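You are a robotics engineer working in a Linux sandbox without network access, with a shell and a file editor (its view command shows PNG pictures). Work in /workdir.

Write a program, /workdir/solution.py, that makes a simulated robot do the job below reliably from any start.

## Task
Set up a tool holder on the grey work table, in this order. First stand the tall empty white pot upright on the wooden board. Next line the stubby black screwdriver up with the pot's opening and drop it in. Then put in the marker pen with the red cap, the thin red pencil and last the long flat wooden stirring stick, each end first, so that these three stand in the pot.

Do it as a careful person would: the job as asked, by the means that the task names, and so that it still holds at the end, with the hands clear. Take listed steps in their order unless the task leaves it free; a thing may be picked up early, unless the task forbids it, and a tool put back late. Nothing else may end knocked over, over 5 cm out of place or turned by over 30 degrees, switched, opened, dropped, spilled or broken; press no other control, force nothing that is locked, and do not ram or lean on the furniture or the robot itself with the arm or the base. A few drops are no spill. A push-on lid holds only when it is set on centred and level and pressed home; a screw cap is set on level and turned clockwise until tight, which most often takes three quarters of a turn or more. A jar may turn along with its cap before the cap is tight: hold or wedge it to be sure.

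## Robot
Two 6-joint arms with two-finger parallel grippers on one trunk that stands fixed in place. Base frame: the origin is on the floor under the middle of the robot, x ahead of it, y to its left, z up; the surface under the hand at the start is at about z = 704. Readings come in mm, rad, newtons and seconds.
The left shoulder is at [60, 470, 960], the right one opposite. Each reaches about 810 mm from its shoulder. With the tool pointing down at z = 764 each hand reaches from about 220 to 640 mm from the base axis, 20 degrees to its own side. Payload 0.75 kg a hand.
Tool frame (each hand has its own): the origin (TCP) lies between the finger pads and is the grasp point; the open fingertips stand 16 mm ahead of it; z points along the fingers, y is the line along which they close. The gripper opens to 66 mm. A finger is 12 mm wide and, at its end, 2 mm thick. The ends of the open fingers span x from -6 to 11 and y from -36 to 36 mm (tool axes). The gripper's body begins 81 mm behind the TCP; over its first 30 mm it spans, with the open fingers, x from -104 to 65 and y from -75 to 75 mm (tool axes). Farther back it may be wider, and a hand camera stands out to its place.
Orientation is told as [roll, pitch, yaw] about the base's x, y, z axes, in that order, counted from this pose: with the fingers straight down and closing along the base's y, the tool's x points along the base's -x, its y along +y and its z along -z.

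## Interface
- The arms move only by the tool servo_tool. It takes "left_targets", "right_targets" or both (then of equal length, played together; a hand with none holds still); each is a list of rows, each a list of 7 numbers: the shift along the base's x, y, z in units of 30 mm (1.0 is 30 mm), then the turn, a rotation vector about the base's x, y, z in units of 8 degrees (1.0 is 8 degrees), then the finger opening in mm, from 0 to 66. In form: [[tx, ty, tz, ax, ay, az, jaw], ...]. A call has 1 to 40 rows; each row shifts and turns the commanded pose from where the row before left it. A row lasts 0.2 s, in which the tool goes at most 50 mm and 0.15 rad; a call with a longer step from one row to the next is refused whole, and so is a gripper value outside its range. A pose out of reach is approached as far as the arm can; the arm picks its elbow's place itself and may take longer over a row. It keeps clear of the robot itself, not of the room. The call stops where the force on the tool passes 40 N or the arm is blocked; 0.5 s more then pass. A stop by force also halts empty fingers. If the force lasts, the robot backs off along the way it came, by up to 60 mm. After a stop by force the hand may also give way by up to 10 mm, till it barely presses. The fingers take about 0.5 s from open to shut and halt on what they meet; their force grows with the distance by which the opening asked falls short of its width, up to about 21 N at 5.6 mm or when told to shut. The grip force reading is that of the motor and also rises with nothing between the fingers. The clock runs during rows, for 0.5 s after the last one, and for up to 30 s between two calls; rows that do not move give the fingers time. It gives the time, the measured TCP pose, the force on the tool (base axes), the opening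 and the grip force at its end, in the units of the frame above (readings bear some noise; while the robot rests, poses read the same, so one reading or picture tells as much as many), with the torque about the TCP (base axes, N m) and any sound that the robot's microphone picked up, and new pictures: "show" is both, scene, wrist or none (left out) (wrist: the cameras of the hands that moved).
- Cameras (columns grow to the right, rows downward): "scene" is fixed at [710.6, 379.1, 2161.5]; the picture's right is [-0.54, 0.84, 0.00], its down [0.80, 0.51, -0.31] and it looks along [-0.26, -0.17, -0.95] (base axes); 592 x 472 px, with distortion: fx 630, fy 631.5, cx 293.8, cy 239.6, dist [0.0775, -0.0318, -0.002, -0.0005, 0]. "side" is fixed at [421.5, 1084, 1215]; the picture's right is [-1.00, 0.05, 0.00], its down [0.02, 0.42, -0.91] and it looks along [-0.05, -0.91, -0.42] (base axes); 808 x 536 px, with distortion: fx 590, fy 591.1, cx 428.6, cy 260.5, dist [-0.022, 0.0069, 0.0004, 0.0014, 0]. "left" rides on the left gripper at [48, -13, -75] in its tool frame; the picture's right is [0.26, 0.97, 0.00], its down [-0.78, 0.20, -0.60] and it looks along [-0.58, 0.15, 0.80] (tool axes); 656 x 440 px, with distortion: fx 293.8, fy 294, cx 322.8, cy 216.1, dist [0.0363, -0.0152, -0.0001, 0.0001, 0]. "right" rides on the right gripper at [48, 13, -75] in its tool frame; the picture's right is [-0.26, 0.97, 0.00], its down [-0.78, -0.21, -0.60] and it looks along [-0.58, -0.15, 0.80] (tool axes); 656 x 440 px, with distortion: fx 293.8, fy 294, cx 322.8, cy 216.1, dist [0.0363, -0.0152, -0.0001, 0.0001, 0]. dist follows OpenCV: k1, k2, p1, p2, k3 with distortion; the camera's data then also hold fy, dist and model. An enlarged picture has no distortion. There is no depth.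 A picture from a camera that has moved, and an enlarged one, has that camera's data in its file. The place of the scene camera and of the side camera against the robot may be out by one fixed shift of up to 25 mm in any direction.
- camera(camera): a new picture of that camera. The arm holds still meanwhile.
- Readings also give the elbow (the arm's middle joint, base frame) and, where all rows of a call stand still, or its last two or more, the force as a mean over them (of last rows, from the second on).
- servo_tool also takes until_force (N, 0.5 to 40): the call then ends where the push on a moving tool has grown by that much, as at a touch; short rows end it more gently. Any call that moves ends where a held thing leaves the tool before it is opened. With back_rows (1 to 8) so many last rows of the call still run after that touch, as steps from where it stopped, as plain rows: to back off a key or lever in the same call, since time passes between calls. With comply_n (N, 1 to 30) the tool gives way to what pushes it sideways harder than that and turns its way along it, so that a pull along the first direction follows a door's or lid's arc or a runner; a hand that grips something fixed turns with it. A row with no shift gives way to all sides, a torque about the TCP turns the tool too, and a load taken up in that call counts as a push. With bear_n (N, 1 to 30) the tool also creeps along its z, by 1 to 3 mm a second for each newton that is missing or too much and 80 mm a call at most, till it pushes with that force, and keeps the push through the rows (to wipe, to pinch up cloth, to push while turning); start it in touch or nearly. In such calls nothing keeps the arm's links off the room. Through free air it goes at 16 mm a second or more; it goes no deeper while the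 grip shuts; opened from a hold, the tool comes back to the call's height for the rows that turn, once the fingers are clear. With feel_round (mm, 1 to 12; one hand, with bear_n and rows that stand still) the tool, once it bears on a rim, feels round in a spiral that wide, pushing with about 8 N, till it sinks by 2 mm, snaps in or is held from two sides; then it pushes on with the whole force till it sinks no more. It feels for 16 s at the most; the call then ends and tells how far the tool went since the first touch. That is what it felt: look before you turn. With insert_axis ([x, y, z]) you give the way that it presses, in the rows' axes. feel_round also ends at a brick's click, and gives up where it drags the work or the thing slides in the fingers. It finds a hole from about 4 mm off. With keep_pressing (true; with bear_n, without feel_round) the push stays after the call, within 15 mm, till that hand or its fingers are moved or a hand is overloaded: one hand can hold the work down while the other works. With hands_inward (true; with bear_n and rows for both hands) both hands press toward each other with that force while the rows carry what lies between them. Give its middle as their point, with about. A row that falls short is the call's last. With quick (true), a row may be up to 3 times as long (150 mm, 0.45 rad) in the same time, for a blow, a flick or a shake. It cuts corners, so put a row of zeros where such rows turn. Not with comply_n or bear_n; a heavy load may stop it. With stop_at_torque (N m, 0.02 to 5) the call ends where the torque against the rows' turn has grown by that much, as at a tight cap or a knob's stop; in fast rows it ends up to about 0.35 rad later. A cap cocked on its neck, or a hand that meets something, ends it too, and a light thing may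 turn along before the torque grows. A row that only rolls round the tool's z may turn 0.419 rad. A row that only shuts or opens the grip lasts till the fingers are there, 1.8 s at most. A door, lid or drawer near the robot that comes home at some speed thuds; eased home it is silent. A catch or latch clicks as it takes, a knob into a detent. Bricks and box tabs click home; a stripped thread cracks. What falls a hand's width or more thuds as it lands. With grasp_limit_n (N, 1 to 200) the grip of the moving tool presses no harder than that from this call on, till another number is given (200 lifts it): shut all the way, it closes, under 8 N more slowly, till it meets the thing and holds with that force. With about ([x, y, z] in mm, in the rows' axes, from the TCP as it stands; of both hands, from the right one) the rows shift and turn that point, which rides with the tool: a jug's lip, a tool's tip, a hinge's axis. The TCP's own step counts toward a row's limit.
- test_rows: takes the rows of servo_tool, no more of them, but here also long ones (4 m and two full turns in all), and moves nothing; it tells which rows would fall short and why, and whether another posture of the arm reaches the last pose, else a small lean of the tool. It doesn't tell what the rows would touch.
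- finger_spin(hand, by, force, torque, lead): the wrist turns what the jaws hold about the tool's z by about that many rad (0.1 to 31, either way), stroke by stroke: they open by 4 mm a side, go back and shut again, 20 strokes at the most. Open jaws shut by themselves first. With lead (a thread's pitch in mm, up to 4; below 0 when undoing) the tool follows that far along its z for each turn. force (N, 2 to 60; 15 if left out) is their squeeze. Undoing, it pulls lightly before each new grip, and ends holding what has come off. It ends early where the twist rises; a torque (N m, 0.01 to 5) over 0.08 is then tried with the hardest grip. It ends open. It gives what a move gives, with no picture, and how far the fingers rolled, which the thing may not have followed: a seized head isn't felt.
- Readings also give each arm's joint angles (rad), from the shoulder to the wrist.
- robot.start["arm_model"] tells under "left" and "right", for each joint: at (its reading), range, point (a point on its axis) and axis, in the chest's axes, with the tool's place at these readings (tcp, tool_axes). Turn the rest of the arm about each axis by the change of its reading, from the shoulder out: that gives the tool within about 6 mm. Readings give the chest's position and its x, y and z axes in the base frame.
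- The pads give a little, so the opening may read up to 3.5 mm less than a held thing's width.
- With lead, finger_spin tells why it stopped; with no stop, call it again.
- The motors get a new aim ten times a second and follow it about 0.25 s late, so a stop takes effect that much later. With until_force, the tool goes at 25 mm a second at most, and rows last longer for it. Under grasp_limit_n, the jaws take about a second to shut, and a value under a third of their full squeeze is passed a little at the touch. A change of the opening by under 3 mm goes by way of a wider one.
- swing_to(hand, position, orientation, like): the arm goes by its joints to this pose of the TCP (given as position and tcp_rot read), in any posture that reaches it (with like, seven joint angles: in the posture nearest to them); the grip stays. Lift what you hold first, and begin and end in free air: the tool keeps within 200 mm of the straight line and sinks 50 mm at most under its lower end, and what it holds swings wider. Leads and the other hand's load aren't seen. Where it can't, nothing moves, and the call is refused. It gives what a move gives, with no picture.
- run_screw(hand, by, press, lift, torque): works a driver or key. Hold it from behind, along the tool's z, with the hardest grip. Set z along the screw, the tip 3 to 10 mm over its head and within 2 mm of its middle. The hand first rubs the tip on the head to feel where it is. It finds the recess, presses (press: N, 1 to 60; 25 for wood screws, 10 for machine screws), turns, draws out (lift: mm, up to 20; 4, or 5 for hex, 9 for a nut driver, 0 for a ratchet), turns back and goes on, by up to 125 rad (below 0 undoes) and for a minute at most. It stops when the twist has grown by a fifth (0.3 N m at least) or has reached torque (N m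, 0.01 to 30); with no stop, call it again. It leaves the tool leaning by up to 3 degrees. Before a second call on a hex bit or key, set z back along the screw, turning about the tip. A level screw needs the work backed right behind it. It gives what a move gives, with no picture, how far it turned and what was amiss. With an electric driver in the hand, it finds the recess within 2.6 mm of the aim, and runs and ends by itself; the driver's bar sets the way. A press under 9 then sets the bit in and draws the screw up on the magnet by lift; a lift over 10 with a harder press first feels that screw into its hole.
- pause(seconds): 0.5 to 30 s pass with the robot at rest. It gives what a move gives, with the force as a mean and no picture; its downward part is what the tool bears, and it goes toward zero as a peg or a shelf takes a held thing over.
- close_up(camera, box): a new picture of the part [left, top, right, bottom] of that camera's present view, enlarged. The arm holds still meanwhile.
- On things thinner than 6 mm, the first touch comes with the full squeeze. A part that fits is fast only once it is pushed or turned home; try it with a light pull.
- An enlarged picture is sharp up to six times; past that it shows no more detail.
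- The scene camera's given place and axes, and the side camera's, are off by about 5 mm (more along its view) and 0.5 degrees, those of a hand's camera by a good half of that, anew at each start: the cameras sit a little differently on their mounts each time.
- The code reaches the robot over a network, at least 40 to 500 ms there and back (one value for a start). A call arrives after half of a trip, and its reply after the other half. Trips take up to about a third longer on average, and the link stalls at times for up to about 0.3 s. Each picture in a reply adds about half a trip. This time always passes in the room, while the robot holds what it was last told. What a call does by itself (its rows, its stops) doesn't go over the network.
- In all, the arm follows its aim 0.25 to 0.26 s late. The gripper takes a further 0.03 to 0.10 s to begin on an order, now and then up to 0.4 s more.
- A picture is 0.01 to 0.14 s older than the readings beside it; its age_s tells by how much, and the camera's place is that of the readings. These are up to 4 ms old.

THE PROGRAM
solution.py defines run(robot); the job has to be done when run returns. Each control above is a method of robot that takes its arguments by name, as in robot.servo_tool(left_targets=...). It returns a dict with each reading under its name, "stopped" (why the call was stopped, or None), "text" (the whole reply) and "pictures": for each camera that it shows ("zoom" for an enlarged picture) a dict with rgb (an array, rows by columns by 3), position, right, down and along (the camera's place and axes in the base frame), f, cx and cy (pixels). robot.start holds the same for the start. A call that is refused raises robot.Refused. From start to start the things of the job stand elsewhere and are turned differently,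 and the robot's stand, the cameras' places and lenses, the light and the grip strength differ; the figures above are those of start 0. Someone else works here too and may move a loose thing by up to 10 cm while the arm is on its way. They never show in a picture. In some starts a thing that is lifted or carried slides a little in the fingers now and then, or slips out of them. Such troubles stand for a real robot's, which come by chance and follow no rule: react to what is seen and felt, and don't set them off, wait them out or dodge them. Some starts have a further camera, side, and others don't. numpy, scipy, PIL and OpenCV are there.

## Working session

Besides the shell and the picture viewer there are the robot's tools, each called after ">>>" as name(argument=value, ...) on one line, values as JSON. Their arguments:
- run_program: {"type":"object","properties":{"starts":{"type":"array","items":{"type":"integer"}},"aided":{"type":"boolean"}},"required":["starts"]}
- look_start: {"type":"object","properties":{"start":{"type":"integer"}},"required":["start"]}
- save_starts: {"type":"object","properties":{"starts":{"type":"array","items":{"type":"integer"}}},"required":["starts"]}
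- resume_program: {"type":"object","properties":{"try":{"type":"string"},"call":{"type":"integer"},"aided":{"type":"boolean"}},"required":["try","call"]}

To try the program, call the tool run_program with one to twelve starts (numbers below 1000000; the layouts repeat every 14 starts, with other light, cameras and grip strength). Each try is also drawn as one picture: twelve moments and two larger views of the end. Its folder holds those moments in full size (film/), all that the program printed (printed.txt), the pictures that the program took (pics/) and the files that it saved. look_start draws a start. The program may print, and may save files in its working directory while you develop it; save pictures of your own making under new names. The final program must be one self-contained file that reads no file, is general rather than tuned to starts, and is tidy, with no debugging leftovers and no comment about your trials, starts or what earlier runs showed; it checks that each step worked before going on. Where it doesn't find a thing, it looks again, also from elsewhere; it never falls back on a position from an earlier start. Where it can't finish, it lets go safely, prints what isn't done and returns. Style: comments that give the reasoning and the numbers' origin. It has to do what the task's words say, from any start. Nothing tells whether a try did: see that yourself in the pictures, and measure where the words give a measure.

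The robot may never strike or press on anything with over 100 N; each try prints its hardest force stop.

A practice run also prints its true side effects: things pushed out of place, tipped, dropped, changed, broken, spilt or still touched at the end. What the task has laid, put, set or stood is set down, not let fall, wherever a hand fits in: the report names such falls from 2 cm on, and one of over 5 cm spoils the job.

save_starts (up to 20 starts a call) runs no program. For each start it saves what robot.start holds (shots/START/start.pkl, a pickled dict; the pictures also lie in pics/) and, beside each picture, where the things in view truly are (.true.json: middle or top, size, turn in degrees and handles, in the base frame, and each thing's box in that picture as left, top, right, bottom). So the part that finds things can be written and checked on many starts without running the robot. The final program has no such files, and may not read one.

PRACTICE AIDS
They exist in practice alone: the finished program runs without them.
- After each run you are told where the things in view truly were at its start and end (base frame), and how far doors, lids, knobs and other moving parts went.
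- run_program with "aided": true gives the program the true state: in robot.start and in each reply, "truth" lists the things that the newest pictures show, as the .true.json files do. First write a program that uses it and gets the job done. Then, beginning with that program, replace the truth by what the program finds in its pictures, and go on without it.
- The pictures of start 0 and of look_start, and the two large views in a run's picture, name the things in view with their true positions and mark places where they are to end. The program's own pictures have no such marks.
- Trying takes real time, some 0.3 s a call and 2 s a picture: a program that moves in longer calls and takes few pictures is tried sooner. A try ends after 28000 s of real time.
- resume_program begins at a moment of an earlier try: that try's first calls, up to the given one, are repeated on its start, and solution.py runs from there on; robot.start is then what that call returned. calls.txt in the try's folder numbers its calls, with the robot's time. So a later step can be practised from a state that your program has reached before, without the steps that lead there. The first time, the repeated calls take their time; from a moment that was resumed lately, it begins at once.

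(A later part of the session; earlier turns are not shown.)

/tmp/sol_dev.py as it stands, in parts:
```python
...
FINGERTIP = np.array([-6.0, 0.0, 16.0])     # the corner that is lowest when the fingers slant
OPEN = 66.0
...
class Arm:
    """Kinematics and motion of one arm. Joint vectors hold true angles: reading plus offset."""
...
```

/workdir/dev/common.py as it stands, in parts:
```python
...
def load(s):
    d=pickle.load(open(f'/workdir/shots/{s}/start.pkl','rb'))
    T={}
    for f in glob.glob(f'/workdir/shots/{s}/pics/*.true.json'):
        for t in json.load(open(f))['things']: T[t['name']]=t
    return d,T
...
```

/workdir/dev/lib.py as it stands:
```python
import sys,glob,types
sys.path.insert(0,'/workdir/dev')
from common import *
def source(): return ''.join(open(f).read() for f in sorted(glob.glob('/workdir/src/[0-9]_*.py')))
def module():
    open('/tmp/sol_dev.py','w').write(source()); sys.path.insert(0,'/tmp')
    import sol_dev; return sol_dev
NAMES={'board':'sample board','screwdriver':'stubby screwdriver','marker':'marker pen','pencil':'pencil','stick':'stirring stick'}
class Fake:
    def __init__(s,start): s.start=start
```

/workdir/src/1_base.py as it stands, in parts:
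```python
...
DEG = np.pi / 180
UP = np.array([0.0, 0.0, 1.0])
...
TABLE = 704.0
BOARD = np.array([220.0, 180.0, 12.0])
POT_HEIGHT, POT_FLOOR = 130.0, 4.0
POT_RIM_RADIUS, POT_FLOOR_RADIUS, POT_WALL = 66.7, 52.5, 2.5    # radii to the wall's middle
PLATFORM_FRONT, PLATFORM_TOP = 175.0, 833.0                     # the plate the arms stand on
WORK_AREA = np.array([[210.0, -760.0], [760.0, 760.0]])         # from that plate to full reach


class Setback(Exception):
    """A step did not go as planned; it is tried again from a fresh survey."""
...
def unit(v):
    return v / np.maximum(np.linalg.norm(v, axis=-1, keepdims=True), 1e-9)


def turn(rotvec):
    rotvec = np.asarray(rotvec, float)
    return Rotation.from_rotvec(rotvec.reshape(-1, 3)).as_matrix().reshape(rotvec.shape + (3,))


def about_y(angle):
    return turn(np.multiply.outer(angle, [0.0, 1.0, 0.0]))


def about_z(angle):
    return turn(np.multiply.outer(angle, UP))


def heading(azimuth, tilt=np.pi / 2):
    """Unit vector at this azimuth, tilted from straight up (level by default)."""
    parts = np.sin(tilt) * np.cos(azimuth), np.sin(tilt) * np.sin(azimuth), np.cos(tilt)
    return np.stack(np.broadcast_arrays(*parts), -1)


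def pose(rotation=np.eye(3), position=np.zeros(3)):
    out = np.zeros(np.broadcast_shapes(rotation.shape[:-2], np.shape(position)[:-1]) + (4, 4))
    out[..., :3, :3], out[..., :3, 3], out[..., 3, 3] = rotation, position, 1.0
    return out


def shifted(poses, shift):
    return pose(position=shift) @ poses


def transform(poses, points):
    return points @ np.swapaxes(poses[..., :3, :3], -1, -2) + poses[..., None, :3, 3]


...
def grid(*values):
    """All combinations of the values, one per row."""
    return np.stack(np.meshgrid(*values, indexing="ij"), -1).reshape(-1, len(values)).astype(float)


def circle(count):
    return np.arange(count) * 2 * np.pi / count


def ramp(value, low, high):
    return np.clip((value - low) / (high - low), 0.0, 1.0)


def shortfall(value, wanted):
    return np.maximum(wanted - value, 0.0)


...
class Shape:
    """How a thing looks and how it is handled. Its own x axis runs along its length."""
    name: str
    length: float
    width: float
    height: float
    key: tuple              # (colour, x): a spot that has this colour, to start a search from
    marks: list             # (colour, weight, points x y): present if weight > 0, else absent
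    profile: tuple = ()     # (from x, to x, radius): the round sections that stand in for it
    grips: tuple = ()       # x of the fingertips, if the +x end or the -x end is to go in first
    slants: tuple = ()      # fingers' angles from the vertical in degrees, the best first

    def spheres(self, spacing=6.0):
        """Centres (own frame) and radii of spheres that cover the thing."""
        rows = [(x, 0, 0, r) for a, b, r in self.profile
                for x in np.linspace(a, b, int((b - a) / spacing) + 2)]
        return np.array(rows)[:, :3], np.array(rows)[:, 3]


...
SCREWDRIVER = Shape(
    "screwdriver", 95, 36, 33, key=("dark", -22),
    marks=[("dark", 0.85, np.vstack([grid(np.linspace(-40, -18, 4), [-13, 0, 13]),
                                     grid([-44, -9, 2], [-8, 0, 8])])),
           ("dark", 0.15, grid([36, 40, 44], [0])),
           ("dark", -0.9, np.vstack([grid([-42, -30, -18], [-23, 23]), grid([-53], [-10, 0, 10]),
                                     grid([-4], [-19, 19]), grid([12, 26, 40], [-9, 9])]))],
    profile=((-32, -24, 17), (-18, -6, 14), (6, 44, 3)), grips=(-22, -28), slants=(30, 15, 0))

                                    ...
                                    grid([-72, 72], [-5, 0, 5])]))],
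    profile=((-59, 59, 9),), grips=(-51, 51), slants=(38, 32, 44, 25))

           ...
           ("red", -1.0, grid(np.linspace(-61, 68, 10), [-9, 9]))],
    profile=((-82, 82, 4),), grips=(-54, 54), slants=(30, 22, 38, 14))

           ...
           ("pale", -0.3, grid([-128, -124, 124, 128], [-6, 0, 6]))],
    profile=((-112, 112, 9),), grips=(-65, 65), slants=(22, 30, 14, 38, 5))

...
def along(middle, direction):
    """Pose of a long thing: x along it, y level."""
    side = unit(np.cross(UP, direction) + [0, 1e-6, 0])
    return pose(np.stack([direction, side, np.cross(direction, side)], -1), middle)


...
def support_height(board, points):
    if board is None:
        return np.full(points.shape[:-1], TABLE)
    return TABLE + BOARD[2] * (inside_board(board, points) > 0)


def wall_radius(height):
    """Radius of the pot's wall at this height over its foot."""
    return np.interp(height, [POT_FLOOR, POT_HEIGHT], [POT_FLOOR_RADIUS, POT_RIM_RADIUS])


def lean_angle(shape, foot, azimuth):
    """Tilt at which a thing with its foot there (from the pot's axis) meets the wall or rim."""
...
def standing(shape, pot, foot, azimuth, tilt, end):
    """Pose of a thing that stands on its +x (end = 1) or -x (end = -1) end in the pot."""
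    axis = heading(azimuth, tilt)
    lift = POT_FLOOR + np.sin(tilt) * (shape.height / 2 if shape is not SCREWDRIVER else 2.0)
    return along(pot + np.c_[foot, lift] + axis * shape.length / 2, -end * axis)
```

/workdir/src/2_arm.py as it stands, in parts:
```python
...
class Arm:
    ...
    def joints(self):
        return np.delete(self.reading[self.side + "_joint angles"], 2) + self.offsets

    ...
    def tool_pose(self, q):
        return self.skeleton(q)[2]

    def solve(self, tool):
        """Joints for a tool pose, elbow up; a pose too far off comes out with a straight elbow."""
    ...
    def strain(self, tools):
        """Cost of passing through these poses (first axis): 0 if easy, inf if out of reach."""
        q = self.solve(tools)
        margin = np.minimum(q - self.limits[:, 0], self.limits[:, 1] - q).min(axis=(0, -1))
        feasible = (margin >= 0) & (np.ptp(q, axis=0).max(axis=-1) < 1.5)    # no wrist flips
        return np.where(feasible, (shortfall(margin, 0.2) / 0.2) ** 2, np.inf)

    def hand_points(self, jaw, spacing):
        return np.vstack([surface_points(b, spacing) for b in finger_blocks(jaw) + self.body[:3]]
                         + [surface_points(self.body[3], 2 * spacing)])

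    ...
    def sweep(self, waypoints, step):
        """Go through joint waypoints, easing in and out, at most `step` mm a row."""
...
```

View /workdir/start0/pics/000_scene.png

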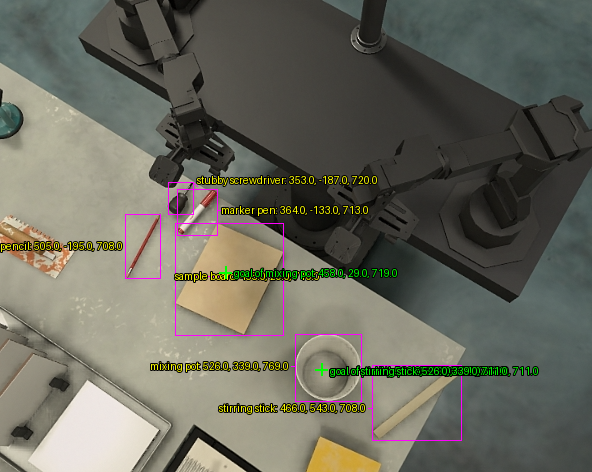

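View /workdir/start0/pics/000_side.png

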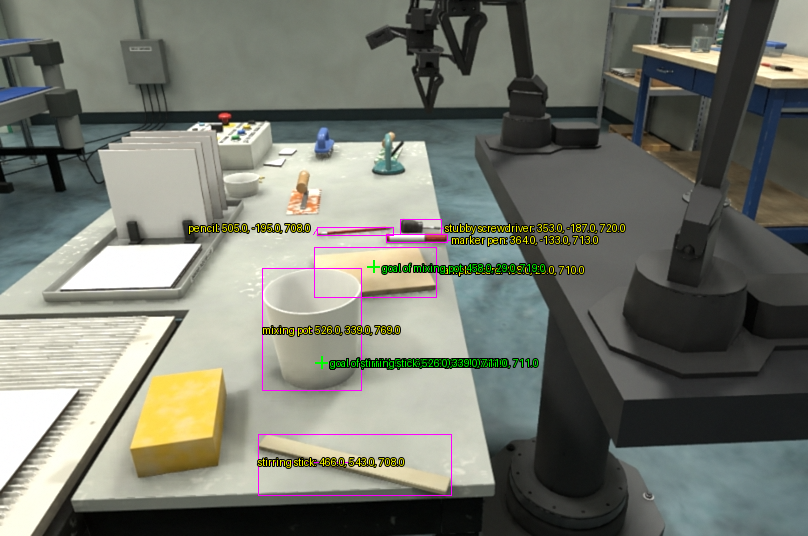

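```bash
cd /workdir; cat dev/exp2.py; cat dev/explib.py; python3 - <<'E'
import pickle
L=pickle.load(open('runs/003_start3/log.pkl','rb'))
for i,(n,k,r) in enumerate(L[:14]):
    print(i,n,{a:(b if not isinstance(b,list) else len(b)) for a,b in k.items()},list(r.get('pictures',{}).keys()))
print(len(L)); r=L[1][2]; print(r.keys()); print(r['text'][:1500])
import json
d=pickle.load(open('shots/3/start.pkl','rb')); print(d.keys()); print(d['arm_model']['left'])
E
```

```text
def run(robot):
    x=X(robot); rng=np.random.default_rng(1)
    try:
        T={t['name']:t for t in robot.start['truth']}
        b=np.array(T['sample board']['centre'])
        park={h:np.array([-.3,-.5,1.9,0,1.6,0]) for h in SH}
        jgo(x,'left',park['left']); jgo(x,'right',park['right'],show='scene')
        x.zoom('scene',b,200); x.zoom('scene',T['mixing pot']['centre'],200); x.zoom('scene',T['pencil']['centre'],200)
        for h in ('right','left'):
            n=0
            while n<14:
                az=rng.uniform(-np.pi,np.pi); tilt=rng.uniform(-.8,.5)
                R=Rz(az)@Ry(-tilt)@DOWN
                look=R@np.array([-np.sin(.38),0,np.cos(.38)])
                p=b-look*rng.uniform(270,340)-R@[48,0,-75]
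                q=ik(h,p,R)
                if not okq(q) or p[2]<880: continue
                q0=ik(h,*x.cmd[h]); good=True
                for t in np.linspace(0,1,20):
                    pp,RR=fk(h,q0+(q-q0)*t)
                    pts=pp+np.array([[0,0,16],[-104,0,-81],[70,0,-75],[0,75,-81],[0,-75,-81]])@RR.T
                    if pts[:,2].min()<880: good=False
                if not good: continue
                jgo(x,h,q,show='wrist'); n+=1
            q=ik(h,*x.cmd[h]); q[1]-=.5; jgo(x,h,q)
            jgo(x,h,park[h])
    finally: x.save()
import numpy as np, cv2, pickle, time
from scipy.spatial.transform import Rotation as Rot
np.set_printoptions(precision=2,suppress=True,linewidth=160)
DOWN=np.diag([-1.,1.,-1.])
def rot_of(rpy): return Rot.from_euler('xyz',rpy).as_matrix()@DOWN
def rpy_of(R): return Rot.from_matrix(R@DOWN).as_euler('xyz')
def rv(v): return Rot.from_rotvec(v).as_matrix()
LOG=[]
class X:
    def __init__(s,robot):
        s.r=robot; s.last=robot.start; s.jaw={'left':66,'right':66}
        s.cmd={h:s.pose(h) for h in('left','right')}
        LOG.append(('start',{},robot.start))
    def pose(s,h): return np.array(s.last[h+'_position'],float),rot_of(s.last[h+'_tcp_rot'])
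    def call(s,name,**k):
        r=getattr(s.r,name)(**k); LOG.append((name,k,r))
        if 'left_position' in r: s.last=r
        return r
    def rows(s,h,p,R,jaw=None,step=30,astep=.12,hold=0):
        p0,R0=s.cmd[h]; d=np.array(p,float)-p0; w=Rot.from_matrix(R@R0.T).as_rotvec()
        n=max(1,int(np.ceil(max(np.linalg.norm(d)/step,np.linalg.norm(w)/astep))))
        if jaw is not None: s.jaw[h]=jaw
        return [list(d/n/30)+list(np.degrees(w)/n/8)+[s.jaw[h]]]*n+[[0]*6+[s.jaw[h]]]*hold
    def go(s,h,p,R,jaw=None,step=30,astep=.12,hold=0,tag='',**k):
        rows=s.rows(h,p,R,jaw,step,astep,hold)
        for i in range(0,len(rows),40):
            r=s.call('servo_tool',**{h+'_targets':rows[i:i+40]},**k)
        s.cmd[h]=(np.array(p,float),R)
        pm,Rm=s.pose(h)
        print(tag,h,'t',r['t'],'cmd',np.array(p,float),'err',pm-p,np.degrees(Rot.from_matrix(Rm@R.T).as_rotvec()),'F',r[h+'_ft_force'],'w',r[h+'_gripper_width'],r[h+'_finger_force'],r['stopped'])
        return r
    def zoom(s,cam,P,half):
        p=s.r.start['pictures'][cam]; c=np.array([p['right'],p['down'],p['along']])@(np.array(P)-p['position'])
        u,v=p['f']*c[0]/c[2]+p['cx'],p['f']*c[1]/c[2]+p['cy']; h=half*p['f']/c[2]
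        H,W=p['rgb'].shape[:2]
        return s.call('close_up',camera=cam,box=[int(max(0,u-h)),int(max(0,v-h)),int(min(W,u+h)),int(min(H,v+h))])
    def save(s): pickle.dump(LOG,open('log.pkl','wb'))
0 start {} ['scene', 'right', 'left', 'side']
1 servo_tool {'left_targets': 17} []
2 servo_tool {'right_targets': 17, 'show': 'scene'} ['scene']
3 close_up {'camera': 'scene', 'box': 4} ['zoom']
4 close_up {'camera': 'scene', 'box': 4} ['zoom']
5 close_up {'camera': 'scene', 'box': 4} ['zoom']
6 servo_tool {'right_targets': 25, 'show': 'wrist'} ['right']
7 servo_tool {'right_targets': 8, 'show': 'wrist'} ['right']
8 servo_tool {'right_targets': 33, 'show': 'wrist'} ['right']
9 servo_tool {'right_targets': 7, 'show': 'wrist'} ['right']
10 servo_tool {'right_targets': 6, 'show': 'wrist'} ['right']
11 servo_tool {'right_targets': 26, 'show': 'wrist'} ['right']
12 servo_tool {'right_targets': 14, 'show': 'wrist'} ['right']
13 servo_tool {'right_targets': 26, 'show': 'wrist'} ['right']
39
dict_keys(['stopped', 'text', 't', 'left_position', 'left_tcp_rot', 'left_ft_force', 'left_mean force', 'left_moment', 'left_gripper_width', 'left_finger_force', 'left_joint angles', 'left_elbow', 'right_position', 'right_tcp_rot', 'right_ft_force', 'right_mean force', 'right_moment', 'right_gripper_width', 'right_finger_force', 'right_joint angles', 'right_elbow', "left joints allow a turn about the tool's z of", 'chest position', 'chest axes', 'truth', 'pictures'])
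t: 4.4
left_position: [286.4, 540.1, 1110.2]
left_tcp_rot: [-0.016, -0.138, 0.3]
left_ft_force: [10.4, 2.2, 6.1]
left_mean force: [9.93, 1.94, 6.21]
left_moment: [0.19, -0.35, 0.05]
left_gripper_width: 65.9
left_finger_force: 0.1
left_joint angles: [-0.316, -0.48, 0.0, 1.868, 0.019, 1.614, -0.016]
left_elbow: [-22.6, 443.8, 1256.8]
right_position: [332.9, -119.7, 1020.4]
right_tcp_rot: [-0.011, 0.007, 0.003]
right_ft_force: [-1.6, -1.4, -1.0]
right_mean force: [-0.97, -1.08, -1.16]
right_moment: [0.13, -0.2, -0.01]
right_gripper_width: 66.0
right_finger_force: 0.0
right_joint angles: [0.909, 0.304, 0.0, 1.295, 0.0, 1.555, 0.906]
right_elbow: [148.3, -352.6, 1228.3]
left joints allow a turn about the tool's z of: [2.967, -2.967]
chest position: [-0.0, 0.1, 960.1]
chest axes: [[1.0, 0.0, 0.0], [0.0, 1.0, 0.0], [0.0, 0.0, 1.0]]
dict_keys(['stopped', 'text', 't', 'left_position', 'left_tcp_rot', 'left_ft_force', 'left_moment', 'left_gripper_width', 'left_finger_force', 'left_joint angles', 'left_elbow', 'right_position', 'right_tcp_rot', 'right_ft_force', 'right_moment', 'right_gripper_width', 'right_finger_force', 'right_joint angles', 'right_elbow', 'chest position', 'chest axes', 'pictures', 'arm_model'])
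{'at': [0.90757, 0.30526, 0.0, 1.29416, 0.00017, 1.55561, 0.9067], 'range': [[-3.05433, 3.05433], [-1.81514, 1.22173], [0.0, 0.0], [0.03491, 3.10669], [-3.05433, 3.05433], [-1.8326, 2.19911], [-3.05433, 3.05433]], 'point': [[60.0, 470.0, -48.0], [60.0, 470.0, 0.0], [60.0, 470.0, 0.0], [150.5, 354.2, 268.2], [273.5, 196.7, 262.5], [335.1, 117.9, 259.7], [334.2, 119.0, 154.9]], 'axis': [[0.0, 0.0, -1.0], [0.788, 0.6156, 0.0], [0.0, 0.0, 0.0], [0.788, 0.6156, 0.0], [-0.6154, 0.7877, 0.0286], [0.788, 0.6156, -0.0002], [0.0084, -0.0104, 0.9999]], 'slides': [False, False, False, False, False, False, False], 'tcp': [333.5, 120.0, 59.9], 'tool_axes': [[-1.0, 0.0001, 0.0076], [0.0002, 0.9999, 0.0104], [-0.0076, 0.0104, -0.9999]]}
```

```bash
cd /workdir; cat > src/4_plan.py <<'E'

# ---------------------------------------------------------------------------------- planning

CARRY_HEIGHT = 55.0         # of the pot's foot: clears anything that lies on the table
PINCH_DEPTH = 28.0          # of the fingertips below the rim
JAW_PLAY = 13.0             # beside a thing as the fingers come down over it
RELEASE_PLAY = 6.0          # beside a thing as they let it go within the pot
BACK_OFF = 35.0             # takes the fingertips past the thing that they have let go
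SIGHT = unit(np.array([-0.4, 0.0, 1.0]))        # a sight line that passes clear of the fingers


def slanted(azimuth, slant):
    """Tool axes with the fingers slanted from straight down towards the camera's side."""
    return about_z(azimuth + np.pi) @ about_y(np.pi + slant)


def backed_off(tools):
    return tools @ pose(position=-BACK_OFF * UP)


def tightness(gap, least, ample):
    """Cost of a gap: 0 if it is ample, 1 at the least that will do, inf below that."""
    return np.where(gap >= least, ramp(gap, ample, least) ** 2, np.inf)


def cheapest(costs, count):
    order = np.argsort(costs)[:count]
    return order[np.isfinite(costs[order])]


class Room:
    """Where everything was last seen, and the space that this leaves."""

    def __init__(self, arms):
        self.shoulders = [arm.shoulder for arm in arms]
        self.board = None           # pose of its middle
        self.pot = None             # middle of its foot
        self.things = {}            # shape: pose of its middle
        self.clutter = np.zeros((1, 1))     # over the work area, in cells of CLUTTER_CELL

    def from_things(self, points, without=None):
        gaps = np.full(points.shape[:-1], 1e3)
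        for shape, place in self.things.items():
            if shape is not without:
                offset = points - place[:3, 3]
                x = offset @ place[:3, 0]
                square = np.abs(np.einsum("...i,...i", offset, offset) - x**2)
                for start, end, radius in shape.profile:
                    gaps = np.minimum(gaps, np.sqrt(square + (x - x.clip(start, end))**2) - radius)
        return gaps

    def from_pot(self, points):
        if self.pot is None:
            return np.full(points.shape[:-1], 1e3)
        x, y, z = np.moveaxis(points - self.pot, -1, 0)
        return np.hypot(np.hypot(x, y) - wall_radius(z), shortfall(POT_HEIGHT, z)) - POT_WALL / 2

    def from_robot(self, points):
        x, y, z = np.moveaxis(points, -1, 0)
        plate = np.hypot(shortfall(PLATFORM_FRONT, x), shortfall(PLATFORM_TOP, z))
        return np.minimum.reduce([plate] + [np.hypot(x - s[0], y - s[1]) - 100
                                            for s in self.shoulders])

    def clearance(self, points, without=None):
        """Least distance of each set of points from all but the table and the board."""
        return np.minimum.reduce([self.from_things(points, without), self.from_pot(points),
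                                  self.from_robot(points)]).min(axis=-1)

    def headroom(self, points):
        """Height over whatever lies flat, with unknown things taken as 120 mm tall."""
        cells = np.moveaxis((points[..., :2] - WORK_AREA[0]) / CLUTTER_CELL, -1, 0)
        unknown = map_coordinates(self.clutter, cells, order=1)
        return points[..., 2] - np.maximum(support_height(self.board, points), TABLE + 120 * unknown)

    def crowding(self, points):
        """Cost of reaching in among unknown things; never infinite, as they may be mere stains."""
        return shortfall(self.headroom(points), -3).mean(axis=-1)

    def in_pot(self, shape):
        return (shape in self.things and
                np.linalg.norm(self.things[shape][:2, 3] - self.pot[:2]) < POT_RIM_RADIUS)

    def move_pot(self, pot):
        """Note a new place of the pot; what is in it goes along."""
        for shape in [s for s in self.things if self.pot is not None and self.in_pot(s)]:
            self.things[shape] = shifted(self.things[shape], pot - self.pot)
        self.pot = pot


def plan_route(arm, room, goal, load):
    """Joint waypoints to a goal: the direct way if clear, else with the arm raised at its ends.

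    The margin of 40 mm covers the 22 mm that the soft joints sag and the corners that the lagging
    arm cuts. Next to an end that is tighter than that, the gap only has to grow.
    """
    points = np.vstack([arm.hand_points(arm.jaw, 25), load])
    rise, routes = np.array([0.0, -1.0, 0, 0, 0, 0]), []
    for first, last in sorted(product((0, 0.1, 0.2, 0.35, 0.55), repeat=2), key=sum):
        corners = np.array([arm.joints, arm.joints + first * rise, goal + last * rise, goal])
        path = np.vstack([np.linspace(a, b, count) for a, b, count
                          in zip(corners, corners[1:], (10, 50, 10))])
        swept = transform(arm.tool_pose(path), points)
        gaps = np.minimum(room.clearance(swept), room.headroom(swept).min(axis=1))
        way = np.linalg.norm(np.diff(swept, axis=0), axis=-1).mean(axis=1)
        way = np.r_[0, np.cumsum(way)]
        wanted = np.minimum(gaps[0] + 0.3 * way, gaps[-1] + 0.3 * (way[-1] - way)).clip(max=44) - 4
        routes.append(((gaps - wanted).min(), corners[1:]))
        if routes[-1][0] >= 0:
            break
    spare, waypoints = max(routes, key=lambda route: route[0])
    if spare < -15:
        raise Setback("no clear way for the arm")
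    return waypoints


def viewpoints(arm, room, target, distance, gap):
    """Tool poses from which the hand's camera sees the target, with their costs."""
    axes = slanted(*grid(circle(24), np.arange(-28, 53, 10) * DEG).T)
    tools = pose(axes, target - axes @ (distance * SIGHT + arm.camera_mount[:3, 3]))
    points = transform(tools, arm.hand_points(OPEN, 25))
    free = np.minimum(room.clearance(points), room.headroom(points).min(axis=1))
    return tools, arm.strain(tools[None]) + tightness(free, gap, gap + 20)


def plan_look(arms, room, target, distance, near=None):
    """Arm and pose for a look from above; `near` is the pose where that arm will go next."""
    options = []
    for arm, farther in product(arms, (0, 50, 100)):
        tools, costs = viewpoints(arm, room, target, distance + farther, 30)
        oblique = np.arccos(np.clip(-tools[:, 2, :3] @ SIGHT, -1, 1))
        detour = np.abs(arm.solve(tools) - (arm.joints if near is None else arm.solve(near)))
        costs = costs + (oblique / 0.35) ** 2 + 0.3 * detour.max(axis=1) + farther / 100
        options.append((costs.min(), arm, tools[costs.argmin()]))
    cost, arm, tool = min(options, key=lambda option: option[0])
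    if np.isinf(cost):
        raise Setback("no viewpoint within reach")
    return arm, tool


def plan_calibration(arm, room, count=6):
    """Views of the board whose postures differ most, since that tells the joints' errors apart."""
    tools, costs = viewpoints(arm, room, room.board[:3, 3], 320, 45)
    lowest = transform(tools, arm.hand_points(OPEN, 25))[..., 2].min(axis=1)
    postures = arm.solve(tools[(costs < 0.8) & (lowest > TABLE + POT_HEIGHT + 50)])
    if len(postures) < count:
        raise Setback("the board is out of reach")
    weights = np.array([3, 3, 2, 2, 2, 1])      # evens out the joints' ranges over these views
    chosen = [postures[np.abs(postures[:, 3:] - arm.joints[3:]).max(axis=1).argmin()]]
    while len(chosen) < count:
        apart = np.linalg.norm((postures[:, None] - chosen) * weights, axis=-1).min(axis=1)
        chosen.append(postures[apart.argmax()])
    return sorted(chosen, key=lambda q: q[5])


def plan_pot(arms, room):
    """Arm and tool poses (from the pot's foot) at both ends of the move, and where it ends.

    The pot is too wide for the jaws, so they pinch its wall. Leaning the fingers within the
    wall's plane, or stopping short of the board's middle, adds reach where that is needed.
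    """
    taper = np.arctan2(POT_RIM_RADIUS - POT_FLOOR_RADIUS, POT_HEIGHT - POT_FLOOR)
    where, flip, lean, spin, short = grid(circle(24), [-1, 1], np.arange(-30, 31, 15) * DEG,
                                          np.arange(-90, 91, 30) * DEG, [0, 12, 24]).T
    axes = about_y(np.pi + taper) @ about_z(flip * np.pi / 2) @ about_y(lean)
    height = POT_HEIGHT - PINCH_DEPTH
    grips = pose(axes, [wall_radius(height), 0, height] - FINGERTIP[2] * axes[..., 2])
    first, last = pose(about_z(where)) @ grips, pose(about_z(where + spin)) @ grips
    options = []
    for arm in arms:
        middle = room.board[:3, 3] + BOARD[2] / 2 * UP
        targets = middle + short[:, None] * unit((arm.shoulder - middle) * [1, 1, 0])
        path = np.array([shifted(tools, place + rise * UP) for rise in (0, CARRY_HEIGHT + 25)
                         for tools, place in ((first, room.pot), (last, targets))])
        costs = arm.strain(path) + 2 * lean**2 + 0.1 * spin**2 + short / 30
        for i in cheapest(costs, 40):
            points = transform(path[:2, i], arm.hand_points(OPEN, 25))
            options.append((costs[i] + room.crowding(points).sum()
                            + tightness(room.from_robot(points).min(), 15, 50),
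                            arm, first[i], last[i], targets[i]))
    if not options or np.isinf(min(option[0] for option in options)):
        raise Setback("no arm reaches both the pot and the board")
    return min(options, key=lambda option: option[0])[1:]


def drop_places(room):
    """Poses of the screwdriver, tip first in the opening with its handle over the middle.

    Tilted by 20 degrees it lands with its tip near the wall and has room to lie down.
    """
    azimuth, height = grid(circle(12), np.arange(110, 171, 10)).T
    axis = heading(azimuth, 20 * DEG)
    handle = room.pot + height[:, None] * UP
    places = [along(h + SCREWDRIVER.key[1] * a, -a) for h, a in zip(handle, axis)]
    return np.array(places), (height - 110) / 40


def standing_places(shape, room):
    """Poses of a thing on its +x end, all but leaning on the wall and clear of what is there.

    At about 17 degrees it neither topples the other way nor slides off its foot.
    """
    x, y, azimuth, short = grid(*[np.arange(-40, 41, 8)] * 2, circle(24), [2 * DEG, 5 * DEG]).T
    foot = np.c_[x, y]
    lean = lean_angle(shape, foot, azimuth)
    outward = np.abs(np.sum(foot * heading(azimuth + np.pi / 2)[:, :2], axis=1))
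    # Leaning across the wall rather than squarely against it, the top would slide along the rim.
    keep = ((np.hypot(x, y) < POT_FLOOR_RADIUS - shape.width / 2 - 6) & (outward < 16)
            & (lean > 9 * DEG) & (lean < 33 * DEG))
    places = standing(shape, room.pot, foot[keep], azimuth[keep], (lean - short)[keep], 1)
    centres, radii = shape.spheres()
    way_down = [room.from_things(transform(places, centres) + rise * UP, shape) - radii
                for rise in range(0, 150, 10)]
    return places, (3 * tightness(np.min(way_down, axis=(0, 2)), -4, 16) + short[keep] / (15 * DEG)
                    + ((lean[keep] - 17 * DEG) / (14 * DEG)) ** 2 + (outward[keep] / 25) ** 2)


@dataclass
class Grip:
    """A way to hold a long thing."""
    arm: Arm
    shape: Shape
    end: int                # +1 or -1: the end that goes in first
    tool: np.ndarray        # the tool's pose in the thing's frame


def hover_over(room, grip, release):
    """The pose straight above the release pose at which the thing's foot is clear of the rim."""
    foot = transform(release @ np.linalg.inv(grip.tool),
                     np.array([[grip.end * grip.shape.length / 2, 0, 0]]))[..., 0, 2]
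    return shifted(release, np.multiply.outer(room.pot[2] + POT_HEIGHT + 35 - foot, UP))


def plan_release(room, grip, places, costs):
    """Cheapest tool pose that puts the held thing in one of the places, and its cost."""
    index, roll = grid(cheapest(costs, 160), circle(24)).T
    index = index.astype(int)
    spin = turn(np.multiply.outer(roll, [1.0, 0, 0])) @ about_z(np.pi * (grip.end < 0))
    tools = places[index] @ pose(spin) @ grip.tool
    path = np.array([tools, backed_off(tools), hover_over(room, grip, tools)])
    # The wrist's first joint turned far out makes the swing to the pot long and wide.
    costs = costs[index] + grip.arm.strain(path) + 0.15 * grip.arm.solve(tools)[:, 3] ** 2
    hand = grip.arm.hand_points(grip.shape.width + 2 * RELEASE_PLAY, 11)
    best = np.inf, None
    order = cheapest(costs, len(costs))
    for part in np.array_split(order, len(order) // 100 + 1):
        if not len(part) or costs[part[0]] >= best[0]:
            break
        poses = np.array([path[0, part], path[1, part], shifted(path[0, part], 25 * UP)])
        gaps = room.clearance(transform(poses, hand), grip.shape).min(axis=0)
        total = costs[part] + 3 * tightness(gaps, 5, 16)
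        if total.min() < best[0]:
            best = total.min(), tools[part[total.argmin()]]
    return best


def places_for(shape, room):
    return drop_places(room) if shape is SCREWDRIVER else standing_places(shape, room)


def plan_grip(arms, room, shape):
    """The grip that is best for picking a thing up and for letting it go in the pot."""
    place, options = room.things[shape], []
    ends = (1,) if shape is SCREWDRIVER else (1, -1)
    for arm, end, (rank, slant), flipped in product(arms, ends, enumerate(shape.slants), (0, 1)):
        axes = slanted(np.pi * (end < 0), slant * DEG)
        tip = np.array([-end * shape.grip, 0, shape.grip_height - shape.height / 2])
        # Flipped, the camera looks along the table rather than down on it: second best.
        grip = Grip(arm, shape, end, pose(axes, tip - axes @ FINGERTIP) @ pose(about_z(np.pi * flipped)))
        path = np.array([shifted(place @ grip.tool, rise * UP) for rise in (0, 30, 70)])
        points = transform(path, arm.hand_points(shape.width + 2 * JAW_PLAY, 11))
        options.append((arm.strain(path) + 3 * tightness(room.clearance(points, shape).min(), 0, 18)
                        + room.crowding(points[0]) + 0.25 * rank + 0.6 * flipped, grip))
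    places, costs = places_for(shape, room)
    best = np.inf, None, None
    for cost, grip in sorted(options, key=lambda option: option[0]):
        if cost + costs.min() < best[0]:
            more, release = plan_release(room, grip, places, costs)
            if cost + more < best[0]:
                best = cost + more, grip, release
    if best[1] is None:
        raise Setback(f"no grip on the {shape.name} is within reach")
    return best
E
python3 - <<'E'
import re
p='/workdir/src/1_base.py'; s=open(p).read()
s=s.replace('''    grips: tuple = ()       # x of the fingertips, if the +x end or the -x end is to go in first
''','''    grip: float = 0.0       # how far behind its middle the fingertips go
    grip_height: float = 0.0    # and how far above the table they stay
''')
s=s.replace("grips=(-22, -28), slants=(30, 15, 0))","grip=22, grip_height=5,\n    slants=(38, 30, 20, 10))")
s=s.replace("grips=(-51, 51)","grip=51").replace("grips=(-54, 54)","grip=54").replace("grips=(-65, 65)","grip=65")
s=s.replace('''    """Pose of a long thing: x along it, y level."""''','''    """Pose of a long thing: x along it, y level."""''')
s=s.replace("WORK_AREA = np.array([[210.0, -760.0], [760.0, 760.0]])         # from that plate to full reach\n","WORK_AREA = np.array([[210.0, -760.0], [760.0, 760.0]])         # from that plate to full reach\nCLUTTER_CELL = 5.0\n")
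open(p,'w').write(s)
p='/workdir/src/4_plan.py'; s=open(p).read()
s=s.replace('''    handle = room.pot + height[:, None] * UP
    places = [along(h + SCREWDRIVER.key[1] * a, -a) for h, a in zip(handle, axis)]
    return np.array(places), (height - 110) / 40''','''    handle = room.pot + height[:, None] * UP
    return along(handle - SCREWDRIVER.grip * axis, -axis), (height - 110) / 40''')
open(p,'w').write(s)
E
cat > dev/tplan.py <<'E'
import sys; sys.path.insert(0,'/workdir/dev')
from lib import *; import time
S=module()
def truth_room(d,T):
    arms=[S.Arm(Fake(d),h) for h in('left','right')]; room=S.Room(arms)
    t=T['sample board']; room.board=S.along(np.array(t['centre'],float),S.heading(np.radians(t['yaw'])))
    room.pot=np.r_[T['mixing pot']['centre'][:2],704.]
    for sh in S.TOOLS:
        t=T[NAMES[sh.name]]; room.things[sh]=S.along(np.r_[t['centre'][:2],704+sh.height/2],S.heading(np.radians(t['yaw'])))
    return arms,room
if __name__=='__main__':
  for s in map(int,sys.argv[1:]):
    d,T=load(s); arms,room=truth_room(d,T); t0=time.time()
    for a in arms: S.plan_calibration(a,room)
    arm,f,l,tg=S.plan_pot(arms,room)
    print(s,'pot',arm.side,arm.solve(S.shifted(f,room.pot)),arm.solve(S.shifted(l,tg)),'off %.0f'%np.linalg.norm(tg[:2]-room.board[:2,3]),'%.1fs'%(time.time()-t0))
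    room.pot=tg
    for sh in S.TOOLS:
        t0=time.time()
        c,g,rel=S.plan_grip(arms,room,sh); pick=room.things[sh]@g.tool; P=rel@np.linalg.inv(g.tool)
        hand=g.arm.hand_points(sh.width+12,11)
        print('  ',sh.name[:3],g.arm.side[0],'c%.2f'%c,'slant %.0f'%np.degrees(np.arcsin(pick[2,0])),g.arm.solve(pick),g.arm.solve(rel),'tilt %.0f'%np.degrees(np.arccos(abs(P[2,0]))),'z %.0f'%(P[2,3]-tg[2]),'gap %.0f'%room.clearance(S.transform(rel,hand),sh),'%.1fs'%(time.time()-t0))
        if sh is S.SCREWDRIVER: P=S.along(tg+[0,0,20],S.unit(P[:3,0]*[1,1,0]))
        room.things[sh]=P
E
python3 dev/tplan.py 0 1 2 3 4 5 6 7 8 9 10 11 12 13
```

```text
0 pot left [0.09 0.58 1.55 0.13 1.01 0.02] [0.73 0.76 1.16 0.09 1.15 0.69] off 0 0.2s
   scr r c3.51 slant 20 [0.65 0.83 1.49 0.2  1.13 0.45] [ 0.67  0.89  1.05  0.98  0.98 -1.71] tilt 20 z 129 gap 18 1.3s
   mar r c3.90 slant -32 [ 1.18  0.68  1.97 -1.11  0.6   2.22] [ 1.01  0.9   1.1  -0.95  0.66 -1.73] tilt 9 z 72 gap 8 6.2sTraceback (most recent call last):
  File "/workdir/dev/tplan.py", line 20, in <module>
    c,g,rel=S.plan_grip(arms,room,sh); pick=room.things[sh]@g.tool; P=rel@np.linalg.inv(g.tool)
            ~~~~~~~~~~~^^^^^^^^^^^^^^
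  File "/tmp/sol_dev.py", line 917, in plan_grip
    raise Setback(f"no grip on the {shape.name} is within reach")
sol_dev.Setback: no grip on the pencil is within reach
```

```bash
cd /workdir; wc -l src/*; cat > /tmp/d.py <<'E'
import sys; sys.path.insert(0,'/workdir/dev')
from tplan import *
d,T=load(0); arms,room=truth_room(d,T)
room.pot=room.board[:3,3]+[0,0,6]
print({s.name:(p[:3,3],p[:3,0]) for s,p in room.things.items()})
for shape in S.TOOLS[:3]:
  place=room.things[shape]; places,costs=S.places_for(shape,room); print(shape.name,len(costs),np.sort(costs)[[0,10,50]])
  arm=arms[1]
  for end in (1,-1):
   for slant in shape.slants:
    for flipped in (0,1):
        axes = S.slanted(np.pi * (end < 0), slant * S.DEG)
        tip = np.array([-end * shape.grip, 0, shape.grip_height - shape.height / 2])
        grip = S.Grip(arm, shape, end, S.pose(axes, tip - axes @ S.FINGERTIP) @ S.pose(S.about_z(np.pi * flipped)))
        path = np.array([S.shifted(place @ grip.tool, rise * S.UP) for rise in (0, 30, 70)])
        points = S.transform(path, arm.hand_points(shape.width + 2 * 13, 11))
        st=arm.strain(path)
        print(end,slant,flipped,arm.solve(path[0]),st.round(2),room.clearance(points,shape),room.crowding(points[0]).round(2),S.plan_release(room,grip,places,costs)[0] if np.isfinite(st) else '')
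  del room.things[shape]
E
python3 /tmp/d.py
```

```text
  218 src/1_base.py
  189 src/2_arm.py
  230 src/3_vision.py
  281 src/4_plan.py
  918 total
{'screwdriver': (array([ 353. , -187. ,  720.5]), array([-1.  , -0.09,  0.  ])), 'marker': (array([ 364., -133.,  713.]), array([-1.  ,  0.07,  0.  ])), 'pencil': (array([ 505., -195.,  708.]), array([-0.98, -0.17,  0.  ])), 'stick': (array([466., 543., 708.]), array([ 0.93, -0.36,  0.  ]))}
screwdriver 84 [0. 0. 1.]
1 38 0 [0.59 1.05 1.15 0.3  1.55 0.4 ] 0.76 [ 0.46 22.97 59.57] 0.0 0.5037598858042358
1 38 1 [ 0.59  1.05  1.15  0.3   1.55 -2.74] 0.76 [ 0.46 22.97 59.57] 0.0 0.518287458518723
1 30 0 [0.61 0.94 1.31 0.26 1.36 0.41] 0.12 [ 1.94 22.97 59.57] 0.0 0.7996579743101737
1 30 1 [ 0.61  0.94  1.31  0.26  1.36 -2.73] 0.12 [ 1.94 22.97 59.57] 0.0 0.7996579743101737
1 20 0 [0.65 0.83 1.49 0.2  1.13 0.45] 0.0 [ 3.83 22.97 59.57] 0.0 1.152376443224982
1 20 1 [ 0.65  0.83  1.49  0.2   1.13 -2.7 ] 0.0 [ 3.83 22.97 59.57] 0.0 1.152376443224982
1 10 0 [0.69 0.74 1.65 0.13 0.9  0.52] 0.0 [ 5.19 22.97 59.57] 0.0 1.4316634846938552
1 10 1 [ 0.69  0.74  1.65  0.13  0.9  -2.62] 0.0 [ 5.19 22.97 59.57] 0.0 1.4316634846938552
-1 38 0 [ 1.08  0.61  2.24 -1.76  0.55 -0.46] 0.0 [0. 0. 0.] 0.0 0.5037598858042358
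-1 38 1 [ 1.08  0.61  2.24 -1.76  0.55  2.68] 0.0 [10.38 27.41 34.49] 0.0 0.5182874585187229
-1 30 0 [ 1.02  0.58  2.2  -1.5   0.41 -0.79] 0.47 [ 0.   0.  17.1] 0.0 0.7996579743101737
-1 30 1 [ 1.02  0.58  2.2  -1.5   0.41  2.35] 0.47 [11.69 27.41 42.01] 0.0 0.7996579743101737
-1 20 0 [ 0.93  0.56  2.13 -0.88  0.34 -1.47] inf [ 9.1  18.5  41.54] 0.0 
-1 20 1 [ 0.93  0.56  2.13 -0.88  0.34  1.67] inf [12.31 27.41 58.87] 0.0 
-1 10 0 [ 0.86  0.57  2.03 -0.29  0.43 -2.11] 0.35 [11.41 27.41 61.75] 0.0 1.4316634846938552
-1 10 1 [ 0.86  0.57  2.03 -0.29  0.43  1.03] 0.35 [11.41 27.41 61.75] 0.0 1.4316634846938552
marker 1236 [0.14 0.14 0.19]
1 38 0 [0.59 1.27 0.69 0.39 1.72 0.61] inf [24.97 25.7  29.35] 0.0 
1 38 1 [ 0.59  1.27  0.69  0.39  1.72 -2.53] inf [24.97 25.7  29.35] 0.0 
1 32 0 [0.61 1.16 0.88 0.34 1.56 0.6 ] inf [26.79 25.53 29.14] 0.0 
1 32 1 [ 0.61  1.16  0.88  0.34  1.56 -2.54] inf [26.79 25.53 29.14] 0.0 
1 44 0 [0.57 1.44 0.38 0.46 1.93 0.67] inf [18.03 27.25 29.83] 0.0 
1 44 1 [ 0.57  1.44  0.38  0.46  1.93 -2.47] inf [22.13 27.25 29.83] 0.0 
1 25 0 [0.64 1.06 1.05 0.28 1.38 0.61] 0.87 [26.95 25.34 29.39] 0.0 inf
1 25 1 [ 0.64  1.06  1.05  0.28  1.38 -2.54] 0.87 [26.95 25.34 29.39] 0.0 inf
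-1 38 0 [ 1.23  0.71  1.98 -1.26  0.67 -0.73] 0.0 [0. 0. 0.] 0.0 inf
-1 38 1 [ 1.23  0.71  1.98 -1.26  0.67  2.41] 0.0 [ 0.   17.86 18.53] 0.0 inf
-1 32 0 [ 1.18  0.68  1.97 -1.11  0.6  -0.92] 0.0 [0. 0. 0.] 0.0 inf
-1 32 1 [ 1.18  0.68  1.97 -1.11  0.6   2.22] 0.0 [17.1  23.69 23.69] 0.0 inf
-1 44 0 [ 1.27  0.75  1.98 -1.37  0.76 -0.59] 0.0 [0. 0. 0.] 0.0 inf
-1 44 1 [ 1.27  0.75  1.98 -1.37  0.76  2.55] 0.0 [ 0.    0.8  14.67] 0.0 inf
-1 25 0 [ 1.12  0.66  1.94 -0.87  0.54 -1.19] 0.0 [ 0.    0.   12.87] 0.0 inf
-1 25 1 [ 1.12  0.66  1.94 -0.87  0.54  1.95] 0.0 [31.3 31.3 32.9] 0.0 inf
pencil 1468 [0.13 0.14 0.18]
1 30 0 [0.47 1.46 0.23 0.16 1.95 0.31] inf [107.95 104.57 108.25] 0.0 
1 30 1 [ 0.47  1.46  0.23  0.16  1.95 -2.83] inf [107.95 104.57 108.25] 0.0 
1 22 0 [0.48 1.44 0.23 0.12 1.84 0.31] inf [101.9   98.52 102.89] 0.0 
1 22 1 [ 0.48  1.44  0.23  0.12  1.84 -2.83] inf [101.9   98.52 102.89] 0.0 
1 38 0 [0.46 1.47 0.23 0.2  2.07 0.32] inf [115.08 111.7  113.97] 0.0 
1 38 1 [ 0.46  1.47  0.23  0.2   2.07 -2.82] inf [115.08 111.7  113.97] 0.0 
1 14 0 [0.49 1.43 0.23 0.08 1.71 0.32] inf [96.16 93.57 97.99] 0.0 
1 14 1 [ 0.49  1.43  0.23  0.08  1.71 -2.82] inf [96.16 93.57 97.99] 0.0 
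-1 30 0 [ 0.71  0.68  1.95 -1.39  0.26 -1.29] inf [101.93  98.55 102.49] 0.0 
-1 30 1 [ 0.71  0.68  1.95 -1.39  0.26  1.85] inf [101.93  98.55 102.49] 0.0 
-1 22 0 [ 0.67  0.69  1.85 -0.62  0.31 -2.08] inf [96.99 93.61 98.24] 0.0 
-1 22 1 [ 0.67  0.69  1.85 -0.62  0.31  1.06] inf [96.99 93.61 98.24] 0.0 
-1 38 0 [ 0.74  0.7   2.03 -2.01  0.37 -0.64] inf [102.02 102.02 102.08] 0.0 
-1 38 1 [ 0.74  0.7   2.03 -2.01  0.37  2.5 ] inf [105.26 104.69 107.19] 0.0 
-1 14 0 [ 0.64  0.72  1.74 -0.24  0.48 -2.48] 0.14 [91.85 89.67 94.5 ] 0.0 inf
-1 14 1 [ 0.64  0.72  1.74 -0.24  0.48  0.67] 0.14 [91.85 89.67 94.5 ] 0.0 inf
```

```bash
cd /workdir; cat > dev/harness.py <<'E'

# ---- development harness (not part of the final program)
import pickle as _pickle, builtins as _builtins, traceback as _traceback
_LOG=[]; _NOTES=open('notes.txt','w')
np.set_printoptions(precision=2,suppress=True,linewidth=170)
def note(*a): print(*a,file=_NOTES,flush=True)
class _Proxy:
    def __init__(s,r):
        s._r=r; s.Refused=r.Refused; s.start={k:v for k,v in r.start.items() if k!='truth'}; _LOG.append(('start',{},r.start))
    def __getattr__(s,n):
        def call(**k):
            try: r=getattr(s._r,n)(**k)
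            except s._r.Refused as e:
                _LOG.append((n,k,{'refused':str(e)})); note('#%d'%(len(_LOG)-1),n,'REFUSED',e); raise
            _LOG.append((n,k,r))
            h=k.get('hand') or ('left' if 'left_targets' in k else 'right' if 'right_targets' in k else None)
            if h: note('  #%d'%(len(_LOG)-1),n,h[0],len(k.get(h+'_targets',[])),'t%.1f'%r['t'],np.array(r[h+'_position']).round(0),np.delete(r[h+'_joint angles'],2),'F',np.array(r[h+'_ft_force']).round(0),'w',r[h+'_gripper_width'],r['stopped'] or '')
            else: note('  #%d'%(len(_LOG)-1),n,k)
            return {a:b for a,b in r.items() if a!='truth'}
        return call
_run=run
def run(robot):
    try: _run(_Proxy(robot))
    except Exception: note(_traceback.format_exc()); raise
    finally: _pickle.dump(_LOG,open('log.pkl','wb'))
E
cat > dev/exp3.py <<'E'

def run(robot):
    a=Arm(robot,'right')
    def swing(q):
        T=a.tool_pose(q); rpy=Rotation.from_matrix(T[:3,:3]@np.diag([-1.,1,-1])).as_euler('xyz')
        try:
            a.reading=robot.swing_to(hand='right',position=T[:3,3].tolist(),orientation=rpy.tolist(),like=np.insert(q,2,0).tolist())
            note('   want',q, a.reading['text'][-200:].replace('\n',' | ') if False else '')
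        except robot.Refused: pass
    def sw(q):
        a.sweep([q],40); note('   want',q)
    def updown():
        for dz in (-30,-30,60):
            n=int(abs(dz)/10); a.reading=robot.servo_tool(right_targets=[[0,0,dz/30/n,0,0,0,66]]*n)
        for dy in (20,-40,20):
            a.reading=robot.servo_tool(right_targets=[[0,dy/30/3,0,0,0,0,66]]*3)
    b=np.array([.3,.2,1.7,0,1.2,0]); note('sweeps')
    sw(b)
    for q in ([.3,.3,1.9,.3,-.9,.5],[.5,.2,1.7,-.5,1.,-1],[.2,.4,1.9,.8,-.7,1.5],[.3,.2,1.7,0,1.2,0]): sw(np.array(q))
    note('swings'); swing(b)
    for q in ([.3,.3,1.9,.3,-.9,.5],[.5,.2,1.7,-.5,1.,-1],[.2,.4,1.9,.8,-.7,1.5],[.3,.2,1.7,0,1.2,-2.6],[.5,.2,1.9,0,-.7,2.6]): swing(np.array(q))
    note('near straight')
    for q in ([.3,.3,1.95,0,.25,2.],[.3,.3,1.95,0,.1,2.],[.3,.3,1.95,0,0,2.],[.3,.3,1.95,1,.15,1.],[.3,.3,1.95,0,-.15,2.]):
        swing(np.array(q)); updown()
E
cat src/1_base.py src/2_arm.py src/3_vision.py dev/exp3.py dev/harness.py > solution.py
```

```text
(no output)
```

>>> run_program(starts=[3])

```text
start 3: the program ran to its end; ended at 86 s after 46 calls; force stops 0; side effects: none; picture: runs/004_start3/film.png
truly, at the start (base frame, mm): mixing pot middle [403.0, 213.0, 769.0], turned -82.0 degrees; sample board middle [415.0, -41.0, 710.0], turned 17.0 degrees; stubby screwdriver middle [451.0, -349.0, 720.0], turned -22.0 degrees; marker pen middle [585.0, -186.0, 713.0], turned 77.0 degrees; pencil middle [427.0, -245.0, 708.0], turned 144.0 degrees; stirring stick middle [438.0, 470.0, 708.0], turned -101.0 degrees
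truly, at the end (base frame, mm): mixing pot middle [403.0, 213.0, 769.0], turned -82.0 degrees; sample board middle [415.0, -41.0, 710.0], turned 17.0 degrees; stubby screwdriver middle [451.0, -349.0, 720.0], turned -22.0 degrees; marker pen middle [585.0, -186.0, 713.0], turned 77.0 degrees; pencil middle [427.0, -245.0, 708.0], turned 144.0 degrees; stirring stick middle [438.0, 470.0, 708.0], turned -101.0 degrees; notched spreader middle [695.0, -524.0, 739.0], turned -86.0 degrees; spacer pot middle [830.0, -450.0, 727.0], turned -90.0 degrees; tile spacer middle [844.0, -436.0, 710.0], turned -45.0 degrees; square white tile middle [929.0, -284.0, 815.0], turned -60.0 degrees; tile spacer middle [844.0, -463.0, 710.0], turned -45.0 degrees; square white tile middle [925.0, -226.0, 815.0], turned -84.0 degrees; tile spacer middle [810.0, -550.0, 706.0], turned -10.0 degrees; square white tile middle [929.0, -168.0, 815.0], turned -60.0 degrees; square white tile middle [925.0, -110.0, 815.0], turned -84.0 degrees; tile spacer middle [810.0, -590.0, 706.0], turned 10.0 degrees
truly, parts that move: lifter lever turns from 48 (shut) to 0 (open) degrees: 48 at the start, 48 to 48 on the way, 48 at the end
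```

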